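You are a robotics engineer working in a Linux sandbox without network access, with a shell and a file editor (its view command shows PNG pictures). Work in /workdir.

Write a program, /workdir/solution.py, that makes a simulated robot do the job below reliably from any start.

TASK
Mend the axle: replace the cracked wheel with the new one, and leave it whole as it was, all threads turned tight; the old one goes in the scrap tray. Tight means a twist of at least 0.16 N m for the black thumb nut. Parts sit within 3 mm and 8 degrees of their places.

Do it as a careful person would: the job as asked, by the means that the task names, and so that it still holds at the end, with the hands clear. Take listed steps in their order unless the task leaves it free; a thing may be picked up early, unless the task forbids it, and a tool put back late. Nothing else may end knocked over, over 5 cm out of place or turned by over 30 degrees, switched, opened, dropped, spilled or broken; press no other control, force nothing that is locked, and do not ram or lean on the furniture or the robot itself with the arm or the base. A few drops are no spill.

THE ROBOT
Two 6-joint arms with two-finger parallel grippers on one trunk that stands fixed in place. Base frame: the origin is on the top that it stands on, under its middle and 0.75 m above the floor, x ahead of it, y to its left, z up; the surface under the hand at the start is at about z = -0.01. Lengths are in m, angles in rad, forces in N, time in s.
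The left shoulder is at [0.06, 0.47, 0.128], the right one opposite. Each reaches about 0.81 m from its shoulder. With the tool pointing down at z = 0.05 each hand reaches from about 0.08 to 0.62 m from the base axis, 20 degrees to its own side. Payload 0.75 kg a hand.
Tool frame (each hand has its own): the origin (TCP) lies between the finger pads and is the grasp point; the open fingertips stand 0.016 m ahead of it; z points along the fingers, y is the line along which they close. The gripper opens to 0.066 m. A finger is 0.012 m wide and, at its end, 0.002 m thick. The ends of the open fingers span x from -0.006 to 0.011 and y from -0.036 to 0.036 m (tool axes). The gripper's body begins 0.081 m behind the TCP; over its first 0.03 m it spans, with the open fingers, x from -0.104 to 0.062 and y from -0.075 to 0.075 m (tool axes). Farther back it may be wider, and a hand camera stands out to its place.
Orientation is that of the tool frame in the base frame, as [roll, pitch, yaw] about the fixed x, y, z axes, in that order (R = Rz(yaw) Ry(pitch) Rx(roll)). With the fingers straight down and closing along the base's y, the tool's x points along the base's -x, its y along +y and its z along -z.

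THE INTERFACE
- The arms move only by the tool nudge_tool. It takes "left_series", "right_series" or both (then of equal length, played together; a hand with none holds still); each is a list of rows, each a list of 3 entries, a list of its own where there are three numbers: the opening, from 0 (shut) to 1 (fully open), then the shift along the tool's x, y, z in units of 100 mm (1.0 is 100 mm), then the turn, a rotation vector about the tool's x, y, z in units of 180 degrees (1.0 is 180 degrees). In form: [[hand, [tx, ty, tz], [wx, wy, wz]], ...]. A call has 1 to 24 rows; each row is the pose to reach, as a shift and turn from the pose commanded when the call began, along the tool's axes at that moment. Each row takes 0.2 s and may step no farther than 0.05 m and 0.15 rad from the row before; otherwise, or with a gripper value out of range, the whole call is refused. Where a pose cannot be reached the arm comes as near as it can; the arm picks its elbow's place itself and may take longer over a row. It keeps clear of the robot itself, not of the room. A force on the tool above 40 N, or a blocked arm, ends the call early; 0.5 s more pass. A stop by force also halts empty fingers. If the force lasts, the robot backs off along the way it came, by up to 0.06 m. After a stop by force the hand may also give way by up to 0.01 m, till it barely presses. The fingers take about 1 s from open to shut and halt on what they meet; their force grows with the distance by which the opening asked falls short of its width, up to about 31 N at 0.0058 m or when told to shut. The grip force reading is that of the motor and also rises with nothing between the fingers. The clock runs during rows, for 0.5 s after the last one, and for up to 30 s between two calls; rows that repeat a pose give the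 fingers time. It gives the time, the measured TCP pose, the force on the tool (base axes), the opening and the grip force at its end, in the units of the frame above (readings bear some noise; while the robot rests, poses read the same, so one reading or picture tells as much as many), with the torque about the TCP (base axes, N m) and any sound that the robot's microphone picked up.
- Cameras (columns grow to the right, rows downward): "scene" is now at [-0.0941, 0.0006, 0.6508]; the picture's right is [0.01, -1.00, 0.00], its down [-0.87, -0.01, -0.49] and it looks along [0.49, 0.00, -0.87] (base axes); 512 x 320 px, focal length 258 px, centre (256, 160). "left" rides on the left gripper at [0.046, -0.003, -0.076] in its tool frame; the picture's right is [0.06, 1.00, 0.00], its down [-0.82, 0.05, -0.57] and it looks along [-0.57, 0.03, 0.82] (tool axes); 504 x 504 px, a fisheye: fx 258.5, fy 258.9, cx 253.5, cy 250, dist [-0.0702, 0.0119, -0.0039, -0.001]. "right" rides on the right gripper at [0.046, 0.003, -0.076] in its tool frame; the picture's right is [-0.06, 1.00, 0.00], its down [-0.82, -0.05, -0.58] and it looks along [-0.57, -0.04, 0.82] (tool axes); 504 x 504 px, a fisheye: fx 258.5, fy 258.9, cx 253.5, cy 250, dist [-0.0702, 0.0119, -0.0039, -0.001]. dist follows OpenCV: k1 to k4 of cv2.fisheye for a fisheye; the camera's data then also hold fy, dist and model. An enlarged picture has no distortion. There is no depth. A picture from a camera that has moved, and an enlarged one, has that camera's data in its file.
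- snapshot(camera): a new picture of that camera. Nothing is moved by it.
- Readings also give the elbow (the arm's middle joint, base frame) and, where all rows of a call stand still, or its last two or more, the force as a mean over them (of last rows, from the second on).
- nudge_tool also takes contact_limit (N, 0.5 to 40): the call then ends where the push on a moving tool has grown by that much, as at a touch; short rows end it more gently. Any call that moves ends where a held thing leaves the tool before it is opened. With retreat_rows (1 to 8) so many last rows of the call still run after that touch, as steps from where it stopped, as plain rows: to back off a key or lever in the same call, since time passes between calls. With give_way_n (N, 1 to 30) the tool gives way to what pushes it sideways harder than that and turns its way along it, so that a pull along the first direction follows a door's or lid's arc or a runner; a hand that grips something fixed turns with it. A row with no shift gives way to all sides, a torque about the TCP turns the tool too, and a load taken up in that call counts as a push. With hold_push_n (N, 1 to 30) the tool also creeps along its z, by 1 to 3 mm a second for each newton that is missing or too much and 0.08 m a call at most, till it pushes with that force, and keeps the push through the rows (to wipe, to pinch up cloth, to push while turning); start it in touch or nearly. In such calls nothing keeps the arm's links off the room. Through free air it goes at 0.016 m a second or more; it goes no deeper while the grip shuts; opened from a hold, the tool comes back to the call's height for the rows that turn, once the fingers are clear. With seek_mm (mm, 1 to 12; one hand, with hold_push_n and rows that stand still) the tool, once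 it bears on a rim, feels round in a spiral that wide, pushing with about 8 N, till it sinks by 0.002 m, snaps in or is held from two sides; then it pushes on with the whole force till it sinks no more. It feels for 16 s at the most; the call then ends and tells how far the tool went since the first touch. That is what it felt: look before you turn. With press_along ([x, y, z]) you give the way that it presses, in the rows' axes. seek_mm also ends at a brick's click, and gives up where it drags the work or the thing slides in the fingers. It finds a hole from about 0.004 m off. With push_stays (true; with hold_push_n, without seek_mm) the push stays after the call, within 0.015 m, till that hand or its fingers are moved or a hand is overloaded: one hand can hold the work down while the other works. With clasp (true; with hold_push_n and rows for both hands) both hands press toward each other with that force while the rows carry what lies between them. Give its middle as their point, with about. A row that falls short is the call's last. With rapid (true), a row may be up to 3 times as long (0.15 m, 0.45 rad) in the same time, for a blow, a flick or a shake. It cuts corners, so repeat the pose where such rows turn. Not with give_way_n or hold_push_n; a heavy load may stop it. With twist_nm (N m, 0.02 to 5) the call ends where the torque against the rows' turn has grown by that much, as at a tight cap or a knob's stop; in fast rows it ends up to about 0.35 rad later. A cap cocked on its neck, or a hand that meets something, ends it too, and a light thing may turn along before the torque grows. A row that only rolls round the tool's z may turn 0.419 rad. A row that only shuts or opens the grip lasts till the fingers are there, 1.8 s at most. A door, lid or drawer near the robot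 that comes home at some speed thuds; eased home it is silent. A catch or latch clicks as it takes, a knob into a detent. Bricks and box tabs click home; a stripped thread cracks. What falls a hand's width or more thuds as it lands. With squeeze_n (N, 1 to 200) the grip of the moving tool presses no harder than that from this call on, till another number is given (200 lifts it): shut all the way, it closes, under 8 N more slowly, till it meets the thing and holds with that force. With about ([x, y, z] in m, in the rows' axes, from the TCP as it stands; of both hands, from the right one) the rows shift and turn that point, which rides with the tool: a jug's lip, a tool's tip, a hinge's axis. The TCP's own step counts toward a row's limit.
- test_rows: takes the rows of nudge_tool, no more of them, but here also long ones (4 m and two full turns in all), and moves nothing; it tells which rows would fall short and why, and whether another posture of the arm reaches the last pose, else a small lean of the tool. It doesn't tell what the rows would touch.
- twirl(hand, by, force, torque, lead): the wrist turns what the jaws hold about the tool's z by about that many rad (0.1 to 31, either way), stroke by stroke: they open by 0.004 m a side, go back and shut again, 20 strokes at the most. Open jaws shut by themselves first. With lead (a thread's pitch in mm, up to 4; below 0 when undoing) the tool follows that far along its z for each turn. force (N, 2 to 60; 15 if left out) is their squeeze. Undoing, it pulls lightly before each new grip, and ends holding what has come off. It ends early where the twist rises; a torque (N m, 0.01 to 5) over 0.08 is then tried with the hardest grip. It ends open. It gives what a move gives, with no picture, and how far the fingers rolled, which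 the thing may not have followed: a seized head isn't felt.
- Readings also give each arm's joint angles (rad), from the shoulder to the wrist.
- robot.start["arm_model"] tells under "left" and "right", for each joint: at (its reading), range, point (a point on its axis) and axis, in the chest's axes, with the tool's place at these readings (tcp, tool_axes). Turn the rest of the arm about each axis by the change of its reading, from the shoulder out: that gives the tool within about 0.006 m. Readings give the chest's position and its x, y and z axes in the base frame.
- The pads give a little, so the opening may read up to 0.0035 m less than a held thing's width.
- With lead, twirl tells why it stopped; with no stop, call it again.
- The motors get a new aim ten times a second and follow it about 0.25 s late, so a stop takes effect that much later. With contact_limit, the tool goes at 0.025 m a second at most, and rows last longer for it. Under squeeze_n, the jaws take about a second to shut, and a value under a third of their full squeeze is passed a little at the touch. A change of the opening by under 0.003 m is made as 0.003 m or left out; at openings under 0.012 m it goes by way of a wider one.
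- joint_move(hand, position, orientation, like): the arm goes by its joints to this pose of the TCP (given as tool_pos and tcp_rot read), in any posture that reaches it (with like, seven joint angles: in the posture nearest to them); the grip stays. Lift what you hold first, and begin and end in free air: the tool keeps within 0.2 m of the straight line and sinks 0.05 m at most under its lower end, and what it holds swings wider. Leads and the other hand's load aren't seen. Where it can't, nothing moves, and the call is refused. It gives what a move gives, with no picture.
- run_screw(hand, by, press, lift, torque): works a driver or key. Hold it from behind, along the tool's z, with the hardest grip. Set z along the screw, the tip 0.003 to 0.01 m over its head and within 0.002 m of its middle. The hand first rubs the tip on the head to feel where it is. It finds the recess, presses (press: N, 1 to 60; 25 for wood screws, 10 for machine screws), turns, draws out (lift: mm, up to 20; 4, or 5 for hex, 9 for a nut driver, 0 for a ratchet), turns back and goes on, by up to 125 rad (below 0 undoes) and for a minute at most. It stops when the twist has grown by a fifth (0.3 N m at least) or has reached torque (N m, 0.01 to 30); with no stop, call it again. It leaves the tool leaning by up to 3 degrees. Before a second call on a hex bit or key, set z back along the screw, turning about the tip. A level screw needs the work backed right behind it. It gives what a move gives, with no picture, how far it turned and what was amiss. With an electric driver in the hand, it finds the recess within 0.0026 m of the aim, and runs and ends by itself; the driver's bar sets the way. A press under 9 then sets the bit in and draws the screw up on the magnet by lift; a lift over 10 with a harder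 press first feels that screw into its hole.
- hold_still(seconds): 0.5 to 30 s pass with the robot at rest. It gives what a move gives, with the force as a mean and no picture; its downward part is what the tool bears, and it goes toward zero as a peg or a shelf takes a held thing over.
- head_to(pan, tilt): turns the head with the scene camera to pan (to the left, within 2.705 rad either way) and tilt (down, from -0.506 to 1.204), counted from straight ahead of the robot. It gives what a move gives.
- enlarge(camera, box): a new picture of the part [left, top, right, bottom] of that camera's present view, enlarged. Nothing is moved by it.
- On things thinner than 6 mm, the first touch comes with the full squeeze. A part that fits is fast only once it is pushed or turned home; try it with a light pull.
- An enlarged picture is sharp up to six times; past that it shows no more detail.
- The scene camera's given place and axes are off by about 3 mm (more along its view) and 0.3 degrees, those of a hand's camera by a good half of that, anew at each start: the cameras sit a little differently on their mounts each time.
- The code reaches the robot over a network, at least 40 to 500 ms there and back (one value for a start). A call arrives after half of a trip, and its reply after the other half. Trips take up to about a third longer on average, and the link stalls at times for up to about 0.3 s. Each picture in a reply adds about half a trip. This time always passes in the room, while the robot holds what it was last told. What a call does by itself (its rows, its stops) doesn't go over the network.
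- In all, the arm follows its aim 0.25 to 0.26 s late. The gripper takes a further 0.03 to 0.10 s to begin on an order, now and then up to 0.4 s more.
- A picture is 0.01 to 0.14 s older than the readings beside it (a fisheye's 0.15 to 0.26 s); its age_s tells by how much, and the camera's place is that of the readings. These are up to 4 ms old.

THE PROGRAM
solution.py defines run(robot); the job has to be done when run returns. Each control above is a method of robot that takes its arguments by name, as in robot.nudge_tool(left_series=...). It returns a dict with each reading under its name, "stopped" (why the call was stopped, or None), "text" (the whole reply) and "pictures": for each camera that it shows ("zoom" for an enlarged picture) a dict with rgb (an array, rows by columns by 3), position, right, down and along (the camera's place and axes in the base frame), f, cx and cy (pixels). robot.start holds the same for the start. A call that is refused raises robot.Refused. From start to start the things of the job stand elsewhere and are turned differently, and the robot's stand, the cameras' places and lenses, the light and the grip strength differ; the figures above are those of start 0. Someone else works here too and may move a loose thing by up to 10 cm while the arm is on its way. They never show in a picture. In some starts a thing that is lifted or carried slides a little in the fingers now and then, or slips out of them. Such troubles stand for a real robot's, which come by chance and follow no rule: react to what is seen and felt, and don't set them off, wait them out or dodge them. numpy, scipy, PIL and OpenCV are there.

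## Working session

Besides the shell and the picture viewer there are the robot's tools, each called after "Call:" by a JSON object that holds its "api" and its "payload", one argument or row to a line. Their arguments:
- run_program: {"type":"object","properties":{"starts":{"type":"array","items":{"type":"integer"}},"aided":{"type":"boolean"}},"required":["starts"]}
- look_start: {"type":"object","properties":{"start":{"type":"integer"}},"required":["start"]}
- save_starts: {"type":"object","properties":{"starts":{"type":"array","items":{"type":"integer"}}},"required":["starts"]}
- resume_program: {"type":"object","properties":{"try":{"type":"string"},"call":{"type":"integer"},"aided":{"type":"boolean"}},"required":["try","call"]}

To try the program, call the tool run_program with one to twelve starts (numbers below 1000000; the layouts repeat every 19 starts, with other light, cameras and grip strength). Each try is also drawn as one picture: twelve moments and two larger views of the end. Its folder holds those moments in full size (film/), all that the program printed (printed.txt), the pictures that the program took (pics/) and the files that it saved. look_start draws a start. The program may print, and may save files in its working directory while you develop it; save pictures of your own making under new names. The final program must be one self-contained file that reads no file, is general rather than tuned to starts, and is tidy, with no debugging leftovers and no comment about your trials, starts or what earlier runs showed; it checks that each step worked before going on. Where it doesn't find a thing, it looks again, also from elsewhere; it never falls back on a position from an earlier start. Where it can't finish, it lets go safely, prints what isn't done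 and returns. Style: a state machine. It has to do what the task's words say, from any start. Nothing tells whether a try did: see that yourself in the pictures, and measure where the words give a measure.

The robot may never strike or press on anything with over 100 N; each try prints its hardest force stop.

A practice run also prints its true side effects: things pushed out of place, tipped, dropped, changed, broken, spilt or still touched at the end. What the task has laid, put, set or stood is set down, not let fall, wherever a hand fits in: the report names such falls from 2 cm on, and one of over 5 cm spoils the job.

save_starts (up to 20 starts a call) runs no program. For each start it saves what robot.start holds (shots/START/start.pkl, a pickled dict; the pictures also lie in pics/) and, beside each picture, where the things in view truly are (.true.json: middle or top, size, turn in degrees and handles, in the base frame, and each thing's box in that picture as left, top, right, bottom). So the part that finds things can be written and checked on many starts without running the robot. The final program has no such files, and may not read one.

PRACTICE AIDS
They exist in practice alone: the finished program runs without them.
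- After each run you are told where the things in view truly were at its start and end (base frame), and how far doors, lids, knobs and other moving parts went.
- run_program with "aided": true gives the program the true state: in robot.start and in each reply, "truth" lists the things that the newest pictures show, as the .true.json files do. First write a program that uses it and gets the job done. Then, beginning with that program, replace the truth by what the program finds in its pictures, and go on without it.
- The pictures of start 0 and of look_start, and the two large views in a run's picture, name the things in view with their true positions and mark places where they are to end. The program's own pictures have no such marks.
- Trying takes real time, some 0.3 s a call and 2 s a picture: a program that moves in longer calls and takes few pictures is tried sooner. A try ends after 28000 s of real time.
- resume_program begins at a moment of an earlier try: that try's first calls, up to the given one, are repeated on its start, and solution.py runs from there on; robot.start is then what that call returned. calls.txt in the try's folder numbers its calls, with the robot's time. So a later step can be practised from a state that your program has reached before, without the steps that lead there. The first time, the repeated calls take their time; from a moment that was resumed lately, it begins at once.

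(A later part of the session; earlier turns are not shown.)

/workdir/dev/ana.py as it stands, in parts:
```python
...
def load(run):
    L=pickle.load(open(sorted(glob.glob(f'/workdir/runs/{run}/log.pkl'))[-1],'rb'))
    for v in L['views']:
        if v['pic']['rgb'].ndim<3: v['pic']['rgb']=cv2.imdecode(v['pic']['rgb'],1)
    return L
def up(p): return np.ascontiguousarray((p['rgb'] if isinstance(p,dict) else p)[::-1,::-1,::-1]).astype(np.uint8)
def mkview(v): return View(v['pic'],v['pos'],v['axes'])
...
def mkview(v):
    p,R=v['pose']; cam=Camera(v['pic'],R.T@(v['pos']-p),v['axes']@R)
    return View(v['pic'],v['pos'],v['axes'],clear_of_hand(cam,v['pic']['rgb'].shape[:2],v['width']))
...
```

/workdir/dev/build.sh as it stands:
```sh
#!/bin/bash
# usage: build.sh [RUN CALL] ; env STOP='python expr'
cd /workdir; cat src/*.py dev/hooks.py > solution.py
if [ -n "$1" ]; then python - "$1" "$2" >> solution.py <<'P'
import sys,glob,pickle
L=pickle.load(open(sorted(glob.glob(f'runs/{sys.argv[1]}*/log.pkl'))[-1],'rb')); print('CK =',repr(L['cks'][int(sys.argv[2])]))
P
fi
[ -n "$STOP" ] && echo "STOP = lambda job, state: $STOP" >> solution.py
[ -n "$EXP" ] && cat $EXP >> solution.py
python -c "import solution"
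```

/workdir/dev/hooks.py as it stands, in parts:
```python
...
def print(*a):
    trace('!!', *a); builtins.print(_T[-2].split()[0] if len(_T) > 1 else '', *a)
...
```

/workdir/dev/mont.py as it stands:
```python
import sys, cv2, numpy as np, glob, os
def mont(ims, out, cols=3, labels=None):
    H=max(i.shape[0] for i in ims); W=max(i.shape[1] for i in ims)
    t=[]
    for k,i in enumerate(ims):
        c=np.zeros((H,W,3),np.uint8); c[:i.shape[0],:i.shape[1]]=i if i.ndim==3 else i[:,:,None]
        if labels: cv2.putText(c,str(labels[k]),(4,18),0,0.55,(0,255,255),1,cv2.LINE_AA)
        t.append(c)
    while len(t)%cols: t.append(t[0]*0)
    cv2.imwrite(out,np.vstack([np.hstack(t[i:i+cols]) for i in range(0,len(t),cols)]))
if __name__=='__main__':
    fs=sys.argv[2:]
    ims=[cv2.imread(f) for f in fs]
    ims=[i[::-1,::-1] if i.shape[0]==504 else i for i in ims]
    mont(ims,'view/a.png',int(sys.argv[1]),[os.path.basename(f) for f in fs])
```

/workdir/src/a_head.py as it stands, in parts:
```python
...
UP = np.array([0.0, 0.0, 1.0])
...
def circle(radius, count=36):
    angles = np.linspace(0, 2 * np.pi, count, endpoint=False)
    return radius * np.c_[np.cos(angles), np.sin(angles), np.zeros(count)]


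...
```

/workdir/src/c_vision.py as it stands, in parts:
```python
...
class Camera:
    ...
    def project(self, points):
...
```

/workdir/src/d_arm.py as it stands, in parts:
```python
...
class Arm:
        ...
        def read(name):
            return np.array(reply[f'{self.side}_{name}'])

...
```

```bash
cd /workdir && sed -n 290,560p src/f_job.py
```

```text
            arm.settle(position + 5 * MM * UP, upright)
            if arm.work_down(position - 8 * MM * UP, 2 * MM):
                return
            arm.relax()
            arm.move(arm.pose[0] + 9 * MM * UP, speed=0.03)
            self.sight_held()
        raise Trouble(f'the {self.part.name} does not go over the axle')

    def grip_nut(self, place, rolled):
        """Take a new grip on the nut with the wrist rolled to an angle; returns the twist of rolling freely."""
        arm = self.arm
        self.let_go()
        arm.roll(rolled - arm.rolled)
        friction = abs(arm.moment[2])
        axes = turn_between(arm.pose[1][:, 2], -UP) @ arm.pose[1]
        arm.settle(place + (TIPS[2] + NUT.grip_height) * UP, axes, 1.2 * MM)
        arm.grip(NUT.grip_width)
        return friction

    def tighten(self, friction):
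        """Turn the gripped nut on in small steps while the twist grows; returns the highest twist reached."""
        twists = [self.arm.moment[2] - friction]
        while len(twists) < 5 or twists[-1] > twists[-5] + 0.03:
            if np.mean(twists[-2:]) > AIMED_TWIST or self.arm.rolled > STROKE / 2 + 0.25:
                break
            self.arm.roll(0.04)
            twists.append(self.arm.moment[2] - friction)
        return np.convolve(twists, [0.5, 0.5]).max()

    # States

    def find_axle(self):
        for arm in self.arms:
            self.record_axle(arm, arm.look())
        for self.arm in self.arms:
            self.go_to_lookout()
        for arm in self.arms:
            if self.axle is None:
                self.use(arm)
                any(self.record_axle(arm, view) for view in self.look_round())
        if self.axle is None:
            raise Trouble('the axle is not to be seen')
        return State.CALIBRATE

    def calibrate(self):
        for arm in self.arms:
            self.use(arm)
            for pose in CALIBRATION_POSES:
                self.face_axle(*pose)
                if not self.record_axle(arm, arm.look_at(self.axle + 0.04 * UP, 0.075)):
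                    self.record_axle(arm, arm.look())
            if sum(record[0] is arm for record in self.records) < 5:
                raise Trouble(f'the {arm.side} camera has not seen the axle often enough')
        self.table = Table(self.axle)
        return State.SURVEY

    def survey(self):
        self.table.chart(self.look_over_table())
        return self.carry_on() if self.held else State.INSPECT

    def carry_on(self):
        """The state that takes the held part to its goal."""
        return State.SCRAP if self.part is OLD_WHEEL else State.SET_ASIDE if self.taking_off else State.PUT_ON

    def inspect(self):
        part = self.part
        nearest = min(self.arms, key=lambda arm: arm.reach(self.axle))
        self.use(nearest if part.seat else self.arm).set_opening(FULL_OPENING)
        found = self.sight_on_axle()
        if found is None:
            return State.SEARCH
        self.sighted, proud = found
        if not self.taking_off:
            if part is NUT and not self.fast and part.seat + proud < THREAD_START + 3 * MM:
                return State.SCREW_DOWN
            if part is CAP and not self.fast and proud < 5 * MM:
                return State.PRESS_HOME
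            if proud < 2 * MM:
                return State.NEXT_STEP
        self.fast = False
        return State.UNSCREW if part is NUT else State.GRIP_ON_AXLE

    def grip_on_axle(self):
        axes = self.plan_grip(self.sighted)
        if axes is None:
            raise Trouble(f'neither arm can take the {self.part.name}')
        self.travel(self.aloft(self.sighted - axes @ TIPS), axes)
        self.grip_part(self.sighted, axes)
        if not self.arm.pull(14, 20, 26, 32, 38):
            self.let_go()
            raise Trouble(f'the {self.part.name} does not come off')
        return State.LIFT_OFF

    def unscrew(self):
        arm, place, lead = self.arm, self.sighted, THREAD_PITCH * STROKE / (2 * np.pi)
        self.approach_nut()
        for _ in range(14):
            self.grip_nut(place, STROKE / 2)
            arm.roll(-0.8, step=0.1)
            arm.roll(0.8 - STROKE, -lead)
            place = place + lead * UP
            position, axes = arm.pose
            if place[2] > self.axle[2] + THREAD_START - 2.5 * MM and arm.pull(16):
                self.held, self.lean = Sighting(axes.T @ (place - position) * UP, -UP, 1.0), 0.0
                return State.LIFT_OFF
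        raise Trouble('the nut does not come off its thread')

    def approach_nut(self):
        axes = self.arm.facing(self.axle)
        self.travel(self.aloft(self.sighted), axes)
        self.arm.set_opening(NUT.opening)
        self.arm.settle(self.sighted + (TIPS[2] + NUT.grip_height + 3 * MM) * UP, axes, 2 * MM)

    def lift_off(self):
        arm = self.arm
        for _ in range(20):
            position, axes = arm.pose
            base = position + axes @ self.held.base
            if base[2] > self.axle[2] + AXLE_LENGTH + 8 * MM:
                self.sight_held()
                return self.carry_on()
            if arm.force[2] < -30:
                break
            arm.correct(0.7 * (self.axle - base) * FLAT + 8 * MM * UP)
        raise Trouble(f'the {self.part.name} sticks on the axle')

    def set_aside(self):
        for spot in self.table.free_spots(self.part, self.arm)[:150]:
            awkward, axes = self.best_axes(self.arm, spot, self.lean)
            if awkward < 0.05:
                break
        else:
            raise Trouble(f'there is no free place for the {self.part.name}')
        self.travel(*self.carrying_pose(spot + HOVER * UP, axes))
        self.sight_held()
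        self.set_down(spot, axes)
        return State.SEARCH

    def scrap(self):
        tray = self.table.tray
        axes = self.best_axes(self.arm, tray, self.lean)[1]
        self.travel(*self.carrying_pose(tray + HOVER * UP, axes))
        self.sight_held()
        if self.arm.lower(self.carrying_pose(tray + 10 * MM * UP, self.arm.pose[1])[0], 4 * MM) > 3 * MM:
            raise Trouble('the cracked wheel does not go into the tray')
        self.set_down(tray, axes)
        return State.SEARCH

    def search(self):
        part = self.part
        for place in self.places_to_try():
            axes = self.plan_grip(place)
            if axes is None:
                continue
            hover = place + (part.grip_height + HOVER) * UP - axes @ TIPS
            if np.linalg.norm(hover - self.arm.pose[0]) > 0.02 or not self.taking_off:
                self.travel(hover, axes)
            self.arm.set_opening(FULL_OPENING)
            found = sight_lying(self.arm.look_at(place, part.radius + 0.03), part, place)
            if found is not None:
                self.table.places[part] = found
                scrapped = self.table.over_tray(found, 5 * MM - part.radius)
                return State.NEXT_STEP if self.taking_off and (part is not OLD_WHEEL or scrapped) else State.PICK_UP
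        raise Trouble(f'the {part.name} is not to be found')

    def pick_up(self):
        place = self.table.places[self.part]
        self.grip_part(place, self.arm.pose[1])
        self.arm.move(self.arm.pose[0] + HOVER * UP, speed=0.05)
        self.sight_held()
        del self.table.places[self.part]
        return self.carry_on()

    def put_on(self):
        arm, part = self.arm, self.part
        axes = arm.facing(self.axle, self.lean)
        self.travel(*self.carrying_pose(self.axle + (AXLE_LENGTH + 18 * MM) * UP, axes))
        self.sight_held()
        arm.settle(*self.carrying_pose(self.axle + (AXLE_LENGTH + 8 * MM) * UP, axes), 1.5 * MM)
        axle = self.sight_axle(arm.look_at(self.axle + 0.04 * UP, 0.06))
        self.thread_on(axle, axes)
        rest = THREAD_START if part is NUT else part.seat
        arm.work_down(self.carrying_pose(axle + (rest - 2 * MM) * UP, axes)[0], 8 * MM)
        self.let_go()
        arm.move(arm.pose[0] + 25 * MM * UP, speed=0.05)
        return State.INSPECT

    def screw_down(self):
        arm, place, frictions = self.arm, self.sighted, []
        turn, lead = STROKE / 3, THREAD_PITCH * STROKE / (6 * np.pi)
        self.approach_nut()
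        for _ in range(14):
            frictions.append(self.grip_nut(place, -STROKE / 2))
            arm.relax(8)
            while arm.rolled < STROKE / 2 - 0.3:
                stopped = arm.roll(min(turn, STROKE / 2 - arm.rolled), lead, 0.1, twist_nm=0.12)
                if stopped or arm.moment[2] - np.median(frictions) > 0.13:
                    if self.tighten(np.median(frictions)) > TIGHT:
                        self.fast = True
                        self.let_go()
                        return State.INSPECT
            place = np.r_[place[:2], max(place[2] - 3 * lead, self.axle[2] + NUT.seat)]
        raise Trouble('the nut does not get tight')

    def press_home(self):
        arm, axes = self.arm, self.arm.facing(self.axle)
        top = self.sighted + 15 * MM * UP - axes @ TIPS
        arm.set_opening(0)
        arm.settle(top + 6 * MM * UP, axes)
        arm.lower(top - 4 * MM * UP)
        for _ in range(12):
            if 'snap' in arm.heard or arm.force[2] > 33 or arm.pose[0][2] < top[2] - 5 * MM:
                break
            arm.press(3.5)
        self.fast = 'snap' in arm.heard or arm.force[2] > 33
        arm.relax()
        arm.move(top + 15 * MM * UP, speed=0.05)
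        return State.INSPECT

    def next_step(self):
        del self.steps[0]
        self.effort, self.fast = 0, False
        for arm in self.arms:
            arm.heard = ''
        if not self.steps:
            return State.WITHDRAW
        return State.INSPECT if self.taking_off else State.SEARCH

    def recover(self):
        """Stop pushing and get clear, then find out how things stand."""
        arm = self.arm
        if self.table is None:
            return State.FIND_AXLE
        if self.held and arm.least_width:
            arm.relax()
        else:
            self.let_go()
        position = arm.pose[0]
        arm.move(position + min(HOVER, (self.aloft(position) - position)[2]) * UP, speed=0.05)
        return State.SURVEY if self.held or self.table.tray is None else State.INSPECT

    def give_up(self):
        if self.held:
            with suppress(Trouble, self.robot.Refused):
                self.set_aside()
        print('Not done:', ', '.join(f'{way} the {part.name}' for way, part in self.steps))
        return self.withdraw()

    def withdraw(self):
        with suppress(Trouble, self.robot.Refused):
            self.arm.relax()
            self.arm.set_opening(FULL_OPENING)
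            self.go_to_lookout()
        return State.DONE


def run(robot):
    Job(robot).run()
```

```bash
cd /workdir && STOP='job.effort>12' dev/build.sh && cat dev/ana.py dev/pv.py dev/tr.py dev/ed.py | head -150
```

```text
import sys; sys.path.insert(0,'/workdir/dev')
import pickle, glob, numpy as np, cv2
from mont import mont
src=''.join(open(f).read() for f in sorted(glob.glob('/workdir/src/*.py')))
exec(compile(src,'core','exec'))
np.set_printoptions(precision=2, suppress=True, linewidth=200)
def load(run):
    L=pickle.load(open(sorted(glob.glob(f'/workdir/runs/{run}/log.pkl'))[-1],'rb'))
    for v in L['views']:
        if v['pic']['rgb'].ndim<3: v['pic']['rgb']=cv2.imdecode(v['pic']['rgb'],1)
    return L
def up(p): return np.ascontiguousarray((p['rgb'] if isinstance(p,dict) else p)[::-1,::-1,::-1]).astype(np.uint8)
def mkview(v): return View(v['pic'],v['pos'],v['axes'])
def draw(view, items, scale=1, rgb=None):
    im = cv2.resize(np.clip(view.image if rgb is None else rgb,0,255).astype(np.uint8), None, fx=scale, fy=scale, interpolation=cv2.INTER_CUBIC)
    c,_=cv2.findContours(cv2.resize((view.clear<0.5).astype(np.uint8),None,fx=scale,fy=scale),cv2.RETR_LIST,cv2.CHAIN_APPROX_SIMPLE); cv2.drawContours(im,c,-1,(255,0,255),1)
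    for shape, base, axis in items:
        P,T,F = outline(view, shape, base, axis, 7)
        for u in (view.project(P) + .5) * scale - .5:
            if np.abs(u).max() < 5000: cv2.circle(im, tuple(np.round(u * 16).astype(int)), 8, (0, 255, 0), -1, cv2.LINE_AA, 4)
    return up(im)
def rd(rep,h): return np.array(rep[h+'_tool_pos']), Rotation.from_euler('xyz',rep[h+'_tcp_rot']).as_matrix()
COL=[(0,0,220),(0,160,0),(220,0,0),(0,160,220),(200,0,200),(100,100,100)]
def plot(series,W=1500,H=240,grid=None,title=''):
    S=np.array(series,float); lo,hi=np.nanmin(S),np.nanmax(S); im=np.full((H,W,3),255,np.uint8)
    Y=lambda y:H-5-(y-lo)/(hi-lo+1e-9)*(H-10)
    if grid:
        for g in np.arange(np.ceil(lo/grid),hi/grid)*grid:
            cv2.line(im,(0,int(Y(g))),(W,int(Y(g))),(0,0,0) if abs(g)<1e-9 else (220,220,220)); cv2.putText(im,'%g'%g,(W-30,int(Y(g))),0,0.35,(0,0,0))
    for s,c in zip(S,COL):
        pts=np.c_[np.arange(len(s))*(W-35)/len(s)+3,Y(s)].astype(np.int32); cv2.polylines(im,[pts],False,c,1,cv2.LINE_AA)
        for q in pts: cv2.circle(im,tuple(int(x) for x in q),1,c,-1)
    cv2.putText(im,title,(5,12),0,0.45,(0,0,0)); im[-1]=0
    return im
def mkview(v):
    p,R=v['pose']; cam=Camera(v['pic'],R.T@(v['pos']-p),v['axes']@R)
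    return View(v['pic'],v['pos'],v['axes'],clear_of_hand(cam,v['pic']['rgb'].shape[:2],v['width']))
def ringmap(view,base,axis,rs,hs,part=None):
    x=unit((view.position-base)-axis*((view.position-base)@axis)); F=np.array([x,np.cross(axis,x),axis])
    a=np.linspace(-np.pi,np.pi,120,endpoint=False) if part is None else np.linspace(-part,part,60)
    out=np.zeros((len(hs),len(rs)))
    for i,h in enumerate(hs):
        P=base+np.stack(np.broadcast_arrays(rs[:,None]*np.cos(a),rs[:,None]*np.sin(a),h),-1)@F*MM
        T=np.broadcast_to(np.c_[-np.sin(a),np.cos(a),0*a]@F,P.shape)
        px,al,ac=outline_pixels(view,P.reshape(-1,3),T.reshape(-1,3)); px=px.reshape(len(rs),-1,2); ac=ac.reshape(px.shape)
        g=np.linalg.norm(sample(view.image,px+.5*ac)-sample(view.image,px-.5*ac),axis=-1); out[i]=(g/(g+8)).mean(1)
    from scipy.ndimage import maximum_filter
    pk=np.argwhere((out==maximum_filter(out,9))); pk=sorted(pk,key=lambda q:-out[tuple(q)])[:7]
    return [(round(float(rs[j]),1),round(float(hs[i]),1),round(float(out[i,j]),2)) for i,j in pk]
import json
def shot(n):
    st=pickle.load(open(f'/workdir/shots/{n}/start.pkl','rb')); T={}
    for c in('scene','left','right'):
        d=json.load(open(f'/workdir/shots/{n}/pics/000_{c}.true.json')); d=d if isinstance(d,list) else d.get('things',d)
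        T.update({t['name']:t for t in d if 'centre' in t})
    class Rb: start=st
    return Rb,T
def topimg(im): return np.ascontiguousarray(np.clip(im,0,255)[::-1,::-1,::-1]).astype(np.uint8)
def gpx(p): c=(np.asarray(p)[:2]-CORNER)/CELL; return int(GRID.shape[1]-1-c[1]),int(GRID.shape[0]-1-c[0])

def ck(L,n=None):
    import io,zlib,base64
    P={p.name:p for p in (OLD_WHEEL,NEW_WHEEL,SHIELD,SPACER,NUT,CAP)}
    class U(pickle.Unpickler):
        def persistent_load(s,k): return None if k=='robot' else np.zeros((504,504,3)) if k=='rgb' else P.get(k) or globals()[k]
    k=max(c for c in L['cks'] if n is None or c<=n)
    return U(io.BytesIO(zlib.decompress(base64.b64decode(L['cks'][k][2])))).load()
PARTS={p.name:p for p in (OLD_WHEEL,NEW_WHEEL,SHIELD,SPACER,NUT,CAP)}
TRUE={'cracked wheel':OLD_WHEEL,'new wheel':NEW_WHEEL,'red dust shield':SHIELD,'steel spacer':SPACER,'black thumb nut':NUT,'blue axle cap':CAP}
def offset(L):
    t=[t for t in L['start']['truth'] if t['name']=='cracked wheel'][0]
    return ck(L).axle-(np.array(t['centre'])-0.021*UP)
def truths(L,v,off):
    return {TRUE[k]:np.r_[t['centre'][:2],t['foot_top_z'][0]]+off for k,t in v['truth'].items() if k in TRUE}
def scene_view(r,job,k=1):
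    f=sorted(glob.glob(f'/workdir/runs/{r}/pics/*scene.png')); f=[x for x in f if not x.endswith('/000_scene.png')][k-1]
    d=json.load(open(f[:-4]+'.json')); d['rgb']=cv2.imread(f)[...,::-1]
    return View(d,np.array(d['position'])+job.head_shift,camera_axes(d))
exec(open('/workdir/dev/ana.py').read())
L=load(sys.argv[1]+'*'); a=sys.argv[2:]
V=[v for v in L['views'] if any(x==str(v['n']) or (not x.isdigit() and x in v['tag']) for x in a)][:20]
mont([cv2.resize(up(v['pic']),(380,380)) for v in V],'/workdir/view/a.png',cols=min(len(V),4),labels=[f"{v['n']} {v['tag']}" for v in V])
exec(open('/workdir/dev/ana.py').read())
np.set_printoptions(precision=1,suppress=True,linewidth=200)
L=load(sys.argv[1]+'*'); a,b=int(sys.argv[2]),int(sys.argv[3]); ax=ck(L).axle
f=lambda v,k=1:' '.join(f'{x:.{k}f}' for x in v)
for n,name,kw,rep,tag,st in L['log']:
    if a<=n<=b and n in L['poses']:
        side,p,R,F,M,w,q=L['poses'][n]; row=kw.get(side+'_series',[[0,[0,0,0],[0,0,0]]])[-1]
        print(n,'/'.join(st.split('/')[-2:]),'cmd',f(R@np.array(row[1])*100),'| p',f((p-ax)*1e3),'| tilt',f(np.degrees(R[:2,2])),'r',f(q[5:],2),'| F',f(F),'Mz',f(M[2:],2),'w',f([w*1e3]))
def ed(path,*pairs):
    s=open('/workdir/'+path).read()
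    for a,b in zip(pairs[::2],pairs[1::2]):
        if isinstance(a,tuple):
            i=s.index(a[0]); j=s.index(a[1],i+1) if a[1] else len(s); s=s[:i]+b+s[j:]
        else:
            assert s.count(a)==1,(s.count(a),a); s=s.replace(a,b)
    open('/workdir/'+path,'w').write(s)
```

Call:
{"api": "run_program", "payload": {
  "starts": [9,12,13,14,15,16,17,18],
  "aided": true
}}

```text
start 9: the program ran to its end; ended at 996 s after 649 calls; force stops 0; side effects: none; picture: runs/028_start9/film.png
truly, at the start (base frame, m): new wheel middle [0.284, 0.242, 0.015], turned 138.0 degrees; red dust shield middle [0.251, -0.027, 0.101], turned -103.0 degrees; black thumb nut middle [0.251, -0.027, 0.123], turned -103.0 degrees; blue axle cap middle [0.251, -0.027, 0.143], turned -103.0 degrees; cracked wheel middle [0.251, -0.027, 0.075], turned -103.0 degrees; scrap tray top [0.185, -0.242, -0.002], turned -95.0 degrees; scrap tray middle [0.185, -0.242, 0.01], turned -95.0 degrees; wheel leaflet middle [0.592, -0.101, 0.127], turned -104.0 degrees
truly, at the end (base frame, m): new wheel middle [0.251, -0.027, 0.075], turned 112.0 degrees; red dust shield middle [0.251, -0.027, 0.101], turned -81.0 degrees; steel spacer middle [0.251, -0.028, 0.11], turned -92.0 degrees; black thumb nut middle [0.251, -0.027, 0.123], turned 53.0 degrees; blue axle cap middle [0.251, -0.027, 0.143], turned -95.0 degrees; cracked wheel middle [0.179, -0.245, 0.019], turned -109.0 degrees; scrap tray top [0.185, -0.242, -0.002], turned -95.0 degrees; scrap tray middle [0.185, -0.242, 0.01], turned -95.0 degrees; wheel leaflet middle [0.592, -0.101, 0.127], turned -104.0 degrees
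[646] END 649 996.1 steps left 0

start 12: the program ran to its end; ended at 1206 s after 739 calls; force stops 0; side effects: none; picture: runs/028_start12/film.png
truly, at the start (base frame, m): new wheel middle [0.239, 0.171, 0.015], turned 85.0 degrees; red dust shield middle [0.199, -0.007, 0.101], turned -82.0 degrees; black thumb nut middle [0.199, -0.007, 0.123], turned -82.0 degrees; blue axle cap middle [0.199, -0.007, 0.143], turned -82.0 degrees; cracked wheel middle [0.199, -0.007, 0.075], turned -82.0 degrees; scrap tray top [0.242, -0.203, -0.002], turned -97.0 degrees; scrap tray middle [0.242, -0.203, 0.01], turned -97.0 degrees; wheel leaflet middle [0.541, 0.102, 0.127], turned -87.0 degrees
truly, at the end (base frame, m): new wheel middle [0.2, -0.007, 0.075], turned 57.0 degrees; red dust shield middle [0.199, -0.007, 0.101], turned -82.0 degrees; steel spacer middle [0.199, -0.007, 0.11], turned -38.0 degrees; black thumb nut middle [0.199, -0.007, 0.123], turned 64.0 degrees; blue axle cap middle [0.199, -0.007, 0.143], turned -87.0 degrees; cracked wheel middle [0.241, -0.206, 0.019], turned -99.0 degrees; scrap tray top [0.242, -0.203, -0.002], turned -97.0 degrees; scrap tray middle [0.242, -0.203, 0.01], turned -97.0 degrees; wheel leaflet middle [0.541, 0.102, 0.127], turned -87.0 degrees
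[736] END 739 1206.0 steps left 0

start 13: the program ran to its end; ended at 1055 s after 684 calls; force stops 0; side effects: none; picture: runs/028_start13/film.png
truly, at the start (base frame, m): new wheel middle [0.255, 0.277, 0.014], turned -38.0 degrees; red dust shield middle [0.28, -0.003, 0.1], turned -92.0 degrees; black thumb nut middle [0.28, -0.003, 0.122], turned -92.0 degrees; blue axle cap middle [0.28, -0.003, 0.142], turned -92.0 degrees; cracked wheel middle [0.28, -0.003, 0.074], turned -92.0 degrees; scrap tray top [0.297, -0.301, -0.003], turned -70.0 degrees; scrap tray middle [0.297, -0.301, 0.009], turned -70.0 degrees; wheel leaflet middle [0.618, 0.074, 0.126], turned -78.0 degrees
truly, at the end (base frame, m): new wheel middle [0.281, -0.003, 0.074], turned -58.0 degrees; red dust shield middle [0.28, -0.003, 0.1], turned -95.0 degrees; steel spacer middle [0.28, -0.002, 0.109], turned -93.0 degrees; black thumb nut middle [0.28, -0.003, 0.122], turned 61.0 degrees; blue axle cap middle [0.28, -0.003, 0.142], turned -92.0 degrees; cracked wheel middle [0.294, -0.302, 0.018], turned -123.0 degrees; scrap tray top [0.297, -0.301, -0.003], turned -70.0 degrees; scrap tray middle [0.297, -0.301, 0.009], turned -70.0 degrees; wheel leaflet middle [0.618, 0.074, 0.126], turned -78.0 degrees
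[681] END 684 1054.7 steps left 0

start 14: the program ran to its end; ended at 1103 s after 684 calls; force stops 0; side effects: none; picture: runs/028_start14/film.png
truly, at the start (base frame, m): new wheel middle [0.291, 0.218, 0.013], turned 79.0 degrees; red dust shield middle [0.213, 0.035, 0.098], turned -90.0 degrees; black thumb nut middle [0.213, 0.035, 0.12], turned -90.0 degrees; blue axle cap middle [0.213, 0.035, 0.14], turned -90.0 degrees; cracked wheel middle [0.213, 0.035, 0.073], turned -90.0 degrees; scrap tray top [0.285, -0.142, -0.004], turned -75.0 degrees; scrap tray middle [0.285, -0.142, 0.008], turned -75.0 degrees; wheel leaflet middle [0.592, 0.119, 0.124], turned -90.0 degrees
truly, at the end (base frame, m): new wheel middle [0.213, 0.034, 0.073], turned 60.0 degrees; red dust shield middle [0.213, 0.034, 0.098], turned -85.0 degrees; steel spacer middle [0.213, 0.034, 0.108], turned -94.0 degrees; black thumb nut middle [0.213, 0.035, 0.12], turned 46.0 degrees; blue axle cap middle [0.213, 0.035, 0.14], turned -92.0 degrees; cracked wheel middle [0.285, -0.147, 0.017], turned -109.0 degrees; scrap tray top [0.285, -0.142, -0.004], turned -75.0 degrees; scrap tray middle [0.285, -0.142, 0.008], turned -75.0 degrees; wheel leaflet middle [0.592, 0.119, 0.124], turned -90.0 degrees
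[681] END 684 1102.7 steps left 0

start 15: the program ran to its end; ended at 1133 s after 738 calls; force stops 0; side effects: none; picture: runs/028_start15/film.png
truly, at the start (base frame, m): new wheel middle [0.173, 0.299, 0.015], turned 111.0 degrees; red dust shield middle [0.243, 0.002, 0.101], turned -90.0 degrees; black thumb nut middle [0.243, 0.002, 0.123], turned -90.0 degrees; blue axle cap middle [0.243, 0.002, 0.143], turned -90.0 degrees; cracked wheel middle [0.243, 0.002, 0.075], turned -90.0 degrees; scrap tray top [0.167, -0.232, -0.002], turned -75.0 degrees; scrap tray middle [0.167, -0.232, 0.01], turned -75.0 degrees; wheel leaflet middle [0.606, 0.039, 0.127], turned -91.0 degrees
truly, at the end (base frame, m): new wheel middle [0.243, 0.002, 0.075], turned -114.0 degrees; red dust shield middle [0.244, 0.002, 0.101], turned -86.0 degrees; steel spacer middle [0.244, 0.002, 0.11], turned -91.0 degrees; black thumb nut middle [0.243, 0.002, 0.123], turned 48.0 degrees; blue axle cap middle [0.243, 0.002, 0.143], turned -89.0 degrees; cracked wheel middle [0.167, -0.235, 0.019], turned -98.0 degrees; scrap tray top [0.167, -0.232, -0.002], turned -75.0 degrees; scrap tray middle [0.167, -0.232, 0.01], turned -75.0 degrees
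<159 SET_ASIDE: the left hand has lost its hold
<209 LIFT_OFF: the left hand has lost its hold
[735] END 738 1133.1 steps left 0

start 16: the program ran to its end; ended at 820 s after 525 calls; force stops 0; side effects: none; picture: runs/028_start16/film.png
truly, at the start (base frame, m): new wheel middle [0.304, 0.234, 0.012], turned -6.0 degrees; red dust shield middle [0.297, -0.033, 0.097], turned -87.0 degrees; black thumb nut middle [0.297, -0.033, 0.119], turned -87.0 degrees; blue axle cap middle [0.297, -0.033, 0.139], turned -87.0 degrees; cracked wheel middle [0.297, -0.033, 0.072], turned -87.0 degrees; scrap tray top [0.315, -0.326, -0.005], turned -116.0 degrees; scrap tray middle [0.315, -0.326, 0.007], turned -116.0 degrees; wheel leaflet middle [0.633, -0.13, 0.123], turned -95.0 degrees
truly, at the end (base frame, m): new wheel middle [0.298, -0.033, 0.072], turned -28.0 degrees; red dust shield middle [0.055, -0.056, -0.005], turned 176.0 degrees; steel spacer middle [0.412, -0.173, -0.004], turned 120.0 degrees; black thumb nut middle [0.182, -0.192, -0.002], turned 124.0 degrees; blue axle cap middle [0.162, -0.113, -0.002], turned 67.0 degrees; cracked wheel middle [0.312, -0.322, 0.016], turned -118.0 degrees; scrap tray top [0.315, -0.326, -0.005], turned -116.0 degrees; scrap tray middle [0.315, -0.326, 0.007], turned -116.0 degrees; wheel leaflet middle [0.633, -0.13, 0.123], turned -95.0 degrees
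[397] SEARCH: the dust shield is not to be found
[429] SEARCH: the dust shield is not to be found
[461] SEARCH: the dust shield is not to be found
[493] SEARCH: the dust shield is not to be found
[525] SEARCH: the dust shield is not to be found
!! END 525 819.6 steps left 4

start 17: the program ran to its end; ended at 1146 s after 700 calls; force stops 0; side effects: none; picture: runs/028_start17/film.png
truly, at the start (base frame, m): new wheel middle [0.093, 0.284, 0.013], turned -79.0 degrees; red dust shield middle [0.236, 0.04, 0.098], turned -90.0 degrees; black thumb nut middle [0.236, 0.04, 0.12], turned -90.0 degrees; blue axle cap middle [0.236, 0.04, 0.141], turned -90.0 degrees; cracked wheel middle [0.236, 0.04, 0.073], turned -90.0 degrees; scrap tray top [0.345, -0.234, -0.004], turned -84.0 degrees; scrap tray middle [0.345, -0.234, 0.008], turned -84.0 degrees; wheel leaflet middle [0.616, 0.073, 0.125], turned -89.0 degrees
truly, at the end (base frame, m): new wheel middle [0.236, 0.04, 0.073], turned 67.0 degrees; red dust shield middle [0.236, 0.04, 0.098], turned -88.0 degrees; steel spacer middle [0.236, 0.039, 0.108], turned -91.0 degrees; black thumb nut middle [0.236, 0.04, 0.12], turned 51.0 degrees; blue axle cap middle [0.236, 0.04, 0.141], turned -91.0 degrees; cracked wheel middle [0.341, -0.234, 0.017], turned -121.0 degrees; scrap tray top [0.345, -0.234, -0.004], turned -84.0 degrees; scrap tray middle [0.345, -0.234, 0.008], turned -84.0 degrees
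[697] END 700 1146.2 steps left 0

start 18: the program ran to its end; ended at 1159 s after 677 calls; force stops 0; side effects: none; picture: runs/028_start18/film.png
truly, at the start (base frame, m): new wheel middle [0.236, 0.187, 0.018], turned 10.0 degrees; red dust shield middle [0.192, 0.017, 0.103], turned -77.0 degrees; black thumb nut middle [0.192, 0.017, 0.125], turned -77.0 degrees; blue axle cap middle [0.192, 0.017, 0.145], turned -77.0 degrees; cracked wheel middle [0.192, 0.017, 0.078], turned -77.0 degrees; scrap tray top [0.269, -0.195, 0.001], turned -74.0 degrees; wheel leaflet middle [0.496, 0.129, 0.129], turned -63.0 degrees; scrap tray middle [0.269, -0.195, 0.013], turned -74.0 degrees
truly, at the end (base frame, m): new wheel middle [0.192, 0.017, 0.078], turned -5.0 degrees; red dust shield middle [0.192, 0.017, 0.103], turned -81.0 degrees; steel spacer middle [0.192, 0.017, 0.113], turned -79.0 degrees; black thumb nut middle [0.192, 0.017, 0.125], turned 81.0 degrees; blue axle cap middle [0.192, 0.017, 0.145], turned -98.0 degrees; cracked wheel middle [0.266, -0.193, 0.022], turned -100.0 degrees; scrap tray top [0.269, -0.195, 0.001], turned -74.0 degrees; scrap tray middle [0.269, -0.195, 0.013], turned -74.0 degrees; wheel leaflet middle [0.496, 0.129, 0.129], turned -63.0 degrees
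[674] END 677 1159.2 steps left 0
```

```bash
cd /workdir && grep -n -i -A6 "shield" runs/028_start16/trace.txt | sed -n 1,70p | cut -c1-200; echo; sed -n '/t=.*SET_ASIDE thumb/,/INSPECT dust/p' runs/028_start15/trace.txt | cut -c1-220 | head -70; grep -h tighten runs/02[5-8]*/trace.txt | grep -v '<' | awk '{printf "%s/%s ", $3, $5}'
```

```text
44:[216] t=370 INSPECT dust shield
45-    [221] axle [0.4 0.2 0.2]
46-    [221] on axle (array([ 0.9, -0.1, 42.3]), 0.1)
47:[221] t=381 GRIP_ON_AXLE dust shield
48-    [221] plan right lean 0.0 at [294.9 -31.3  97.8] yaw 0.0
49-    [228] lower left -1.9 [1.  1.4 1.8]
50:[230] t=394 LIFT_OFF dust shield
51-    [238] held [ 3.4  0.  12.3] [-0.4 -1.4] 0.92 w 40.9
52:[238] t=399 SET_ASIDE dust shield
53-    [241] held [ 3.4  0.  12.4] [-0.1 -0.5] 0.94 w 40.9
54-    [248] lower left 8.5 [ 1.2 -4.3 14.1]
55:[251] t=420 SEARCH dust shield
56-    [251] plan right lean 0.0 at [  80.2 -120.3   -4.4] yaw -2.1
57-[253] t=422 INSPECT cracked wheel
58-    [257] axle [0.2 0.  0. ]
59-    [257] on axle (array([0.3, 0.4, 0.2]), 0.2)
60-[257] t=431 GRIP_ON_AXLE cracked wheel
61-    [257] plan right lean 0.0 at [294.4 -30.7  55.7] yaw 0.0
--
85:[376] t=560 SEARCH dust shield
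86-    [377] plan right lean 0.0 at [  79.8 -120.8   -4.8] yaw -2.1
87-    [397] plan right lean 0.0 at [ 52.  -54.   -4.4] yaw False
88:!! SEARCH: the dust shield is not to be found
89:[397] t=600 RECOVER dust shield
90:[400] t=604 INSPECT dust shield
91-    [403] axle [0.6 0.5 0.1]
92-    [405] axle [0.7 0.5 0.5]
93-    [407] axle [ 0.3 -0.1  0.2]
94-    [409] axle [ 0.9 -0.4  0.3]
95-    [409] on axle None
96:[409] t=619 SEARCH dust shield
97-    [409] plan right lean 0.0 at [  79.8 -120.8   -4.8] yaw -2.1
98-    [429] plan right lean 0.0 at [ 50.  -54.   -4.4] yaw False
99:!! SEARCH: the dust shield is not to be found
100:[429] t=655 RECOVER dust shield
101:[432] t=659 INSPECT dust shield
102-    [435] axle [0.5 0.2 0.1]
103-    [437] axle [0.8 0.2 0.2]
104-    [439] axle [0.4 0.3 0.5]
105-    [441] axle [ 0.6 -0.   0.3]
106-    [441] on axle None
107:[441] t=674 SEARCH dust shield
108-    [441] plan right lean 0.0 at [  79.8 -120.8   -4.8] yaw -2.1
109-    [461] plan right lean 0.0 at [ 50.  -54.   -4.4] yaw False
110:!! SEARCH: the dust shield is not to be found
111:[461] t=710 RECOVER dust shield
112:[464] t=714 INSPECT dust shield
113-    [467] axle [0.4 0.6 0.5]
114-    [469] axle [0.6 0.5 0.4]
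115-    [471] axle [ 0.2 -0.1  0.2]
116-    [473] axle [0.5 0.1 0.6]
117-    [473] on axle None
118:[473] t=729 SEARCH dust shield
119-    [473] plan right lean 0.0 at [  79.8 -120.8   -4.8] yaw -2.1
120-    [493] plan right lean 0.0 at [ 50.  -54.   -4.4] yaw False
121-    [493] plan right lean 0.0 at [382.  -14.   -4.4] yaw False
122:!! SEARCH: the dust shield is not to be found
123:[493] t=764 RECOVER dust shield
124:[496] t=769 INSPECT dust shield
125-    [499] axle [0.8 0.6 0.2]
126-    [501] axle [0.6 0.4 0.3]
127-    [503] axle [0.1 0.2 0.6]
128-    [505] axle [ 0.4 -0.1  0.4]
129-    [505] on axle None
130:[505] t=784 SEARCH dust shield
131-    [505] plan right lean 0.0 at [  79.8 -120.8   -4.8] yaw -2.1
132-    [525] plan right lean 0.0 at [ 50.  -54.   -4.4] yaw False
133-    [525] plan right lean 0.0 at [382.  -14.   -4.4] yaw False
134:!! SEARCH: the dust shield is not to be found
135-!! END 525 819.6 steps left 4

[155] t=287 SET_ASIDE thumb nut
    [158] held [-1.   0.1 16.8] [-0.2  0.4] 0.76 w 30.8
  <159 set_aside/set_down/settle/move> stopped in row 7 (left hand): the held thing left the tool; the commanded pose is now the measured one 
!! SET_ASIDE: the left hand has lost its hold
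[159] t=294 RECOVER thumb nut
[162] t=299 INSPECT thumb nut
    [167] axle [ 0.1 -0.3  0.7]
    [169] axle [-0.3  0.4  0.6]
    [171] axle [ 0.3 -0.2  0.8]
    [173] axle [ 0.  -0.2  0.7]
    [173] on axle None
[173] t=319 SEARCH thumb nut
    [188] plan left lean 0.0 at [226.  164.    1.1] yaw 2.5
[193] t=355 INSPECT spacer
    [198] axle [ 0.1 -0.8  0.7]
    [198] on axle (array([ 0.2, -0.7, 50.9]), -1.0)
[198] t=367 GRIP_ON_AXLE spacer
    [198] plan left lean 0.0 at [232.1   2.4 112. ] yaw 0.0
    [204] lower left 1.6 [ 3.9 -6.6  5.1]
[207] t=378 LIFT_OFF spacer
  <209 lift_off/correct> stopped in row 1 (left hand): the held thing left the tool; the commanded pose is now the measured one 
!! LIFT_OFF: the left hand has lost its hold
[209] t=380 RECOVER spacer
[212] t=384 INSPECT spacer
    [215] axle [-0.2 -0.7  0.3]
    [215] on axle (array([-0.3, -0.8, 51.4]), -0.1)
[215] t=387 GRIP_ON_AXLE spacer
    [215] plan left lean 0.0 at [231.6   2.4 112.5] yaw 0.0
    [223] lower left 1.4 [ 2.7 -4.5  7.3]
[226] t=400 LIFT_OFF spacer
    [233] held [ 5.5  0.  14.7] [-0.8  1.2] 0.88 w 17.5
[233] t=405 SET_ASIDE spacer
    [237] held [ 5.5  0.1 14.6] [-0.1  0.1] 0.93 w 17.5
    [243] lower left 8.9 [ 0.3 -0.8  7.3]
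[246] t=426 SEARCH spacer
    [246] plan left lean 0.0 at [320.4 159.4   1.1] yaw 2.1
[248] t=428 INSPECT dust shield
0.3/0.06 0.3/0.07 0.29/0.09 0.26/0.09 0.31/0.06 0.32/0.09 0.28/0.08 0.29/0.04 0.3/0.06 0.3/0.05 0.36/0.09 0.28/0.07 0.28/0.08 0.27/0.09 0.2/0.07 0.28/0.08 0.28/0.08 
```

View /workdir/runs/028_start16/film.png

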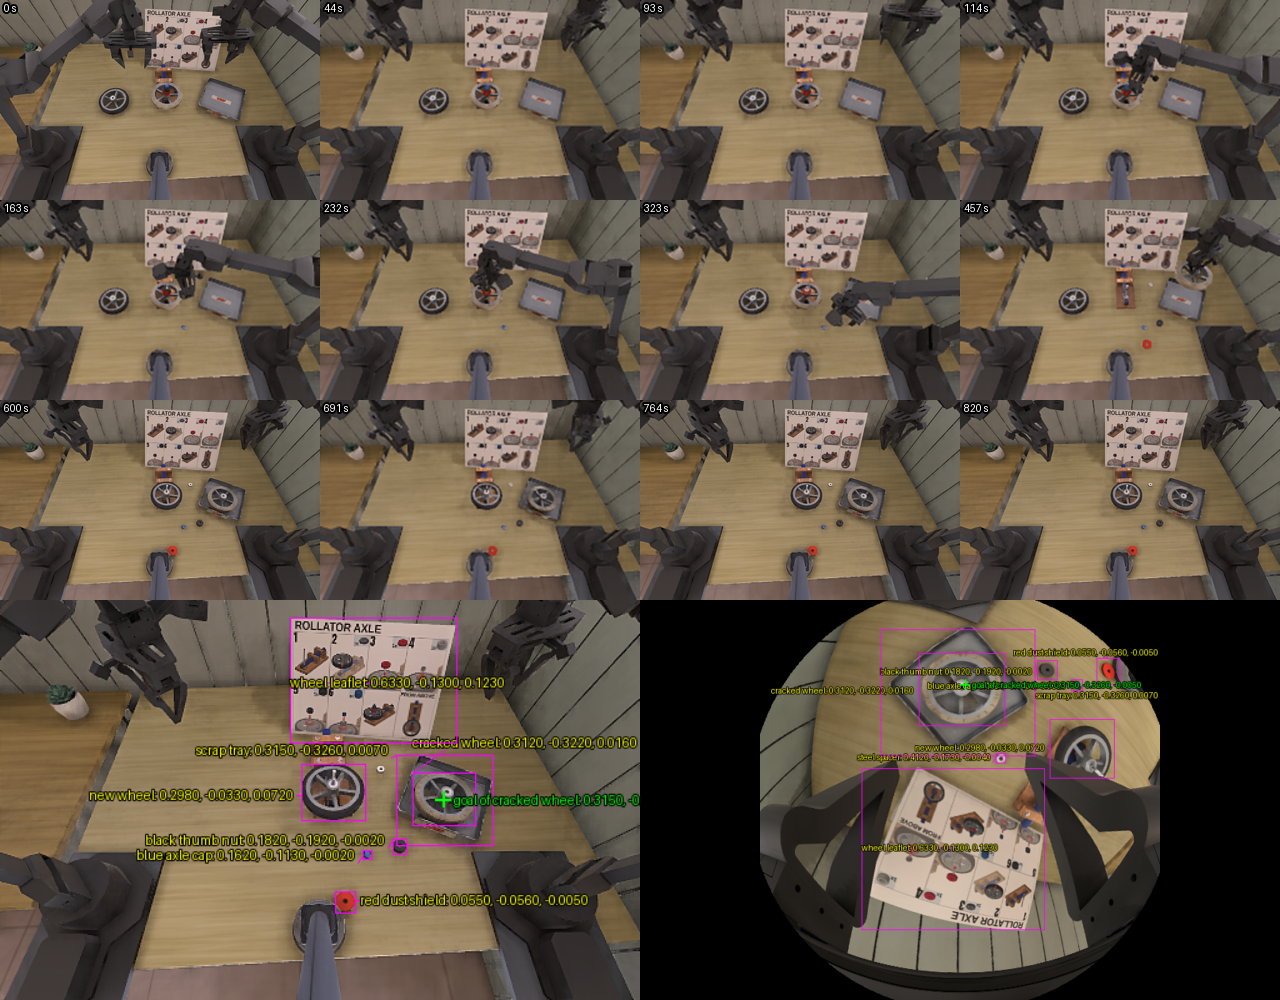

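```bash
cd /workdir && cat > /tmp/a.py <<'E'
exec(open('dev/ana.py').read())
L=load('028_start16')
V=[v for v in L['views'] if v['n'] in (253,381,382,383,384,380,379,241) or (377<v['n']<398)]
print([(v['n'],v['stack'],v['pic']['rgb'].shape) for v in V])
ims=[]
for v in V:
    w=mkview(v); im=np.asarray(v['pic']['rgb']).astype(np.uint8).copy()
    for r,z in((0.055,0),(0.02,0.05),(0.02,0.1),(0.02,0.2),(0.02,0.3)):
        for u in w.project(circle(r,24)+z*UP):
            if abs(u).max()<3000: cv2.circle(im,tuple(int(x) for x in u),1,(0,255,0),-1)
    ims.append(cv2.resize(up(im),(504,504)))
mont(ims[:9],'view/a.png',cols=3,labels=[str(v['n']) for v in V])
E
python /tmp/a.py; grep -h -B3 -A3 "tighten 0.2 " runs/02[5-8]*/trace.txt | cut -c1-200; grep -l "tighten 0.2 " runs/02[5-8]*/trace.txt
```

```text
[(241, 'set_aside/sight_held/look_at', (504, 504, 3)), (253, 'search/look_at', (504, 504, 3)), (381, 'search/look_at', (504, 504, 3)), (385, 'search/places_to_try/look_over_table/look_round/look', (504, 504, 3)), (387, 'search/places_to_try/look_over_table/look_round/look', (504, 504, 3)), (389, 'search/places_to_try/look_over_table/look_round/look', (504, 504, 3)), (392, 'search/places_to_try/look_over_table/look_round/look', (504, 504, 3)), (394, 'search/places_to_try/look_over_table/look_round/look', (504, 504, 3)), (396, 'search/places_to_try/look_over_table/look_round/look', (504, 504, 3))]
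    [556] on axle (array([-0.3,  0.7, 70.1]), 8.6)
[556] t=846 SCREW_DOWN thumb nut
  <621 screw_down/roll> stopped in row 18 (left hand): the torque grew by the amount asked; the commanded pose is now the measured one 
    [627] tighten 0.2 friction 0.07
[629] t=1041 INSPECT thumb nut
    [634] axle [0. 0. 0.]
    [634] on axle (array([-0.1, -0.1, 62. ]), 0.7)
runs/028_start17/trace.txt
```

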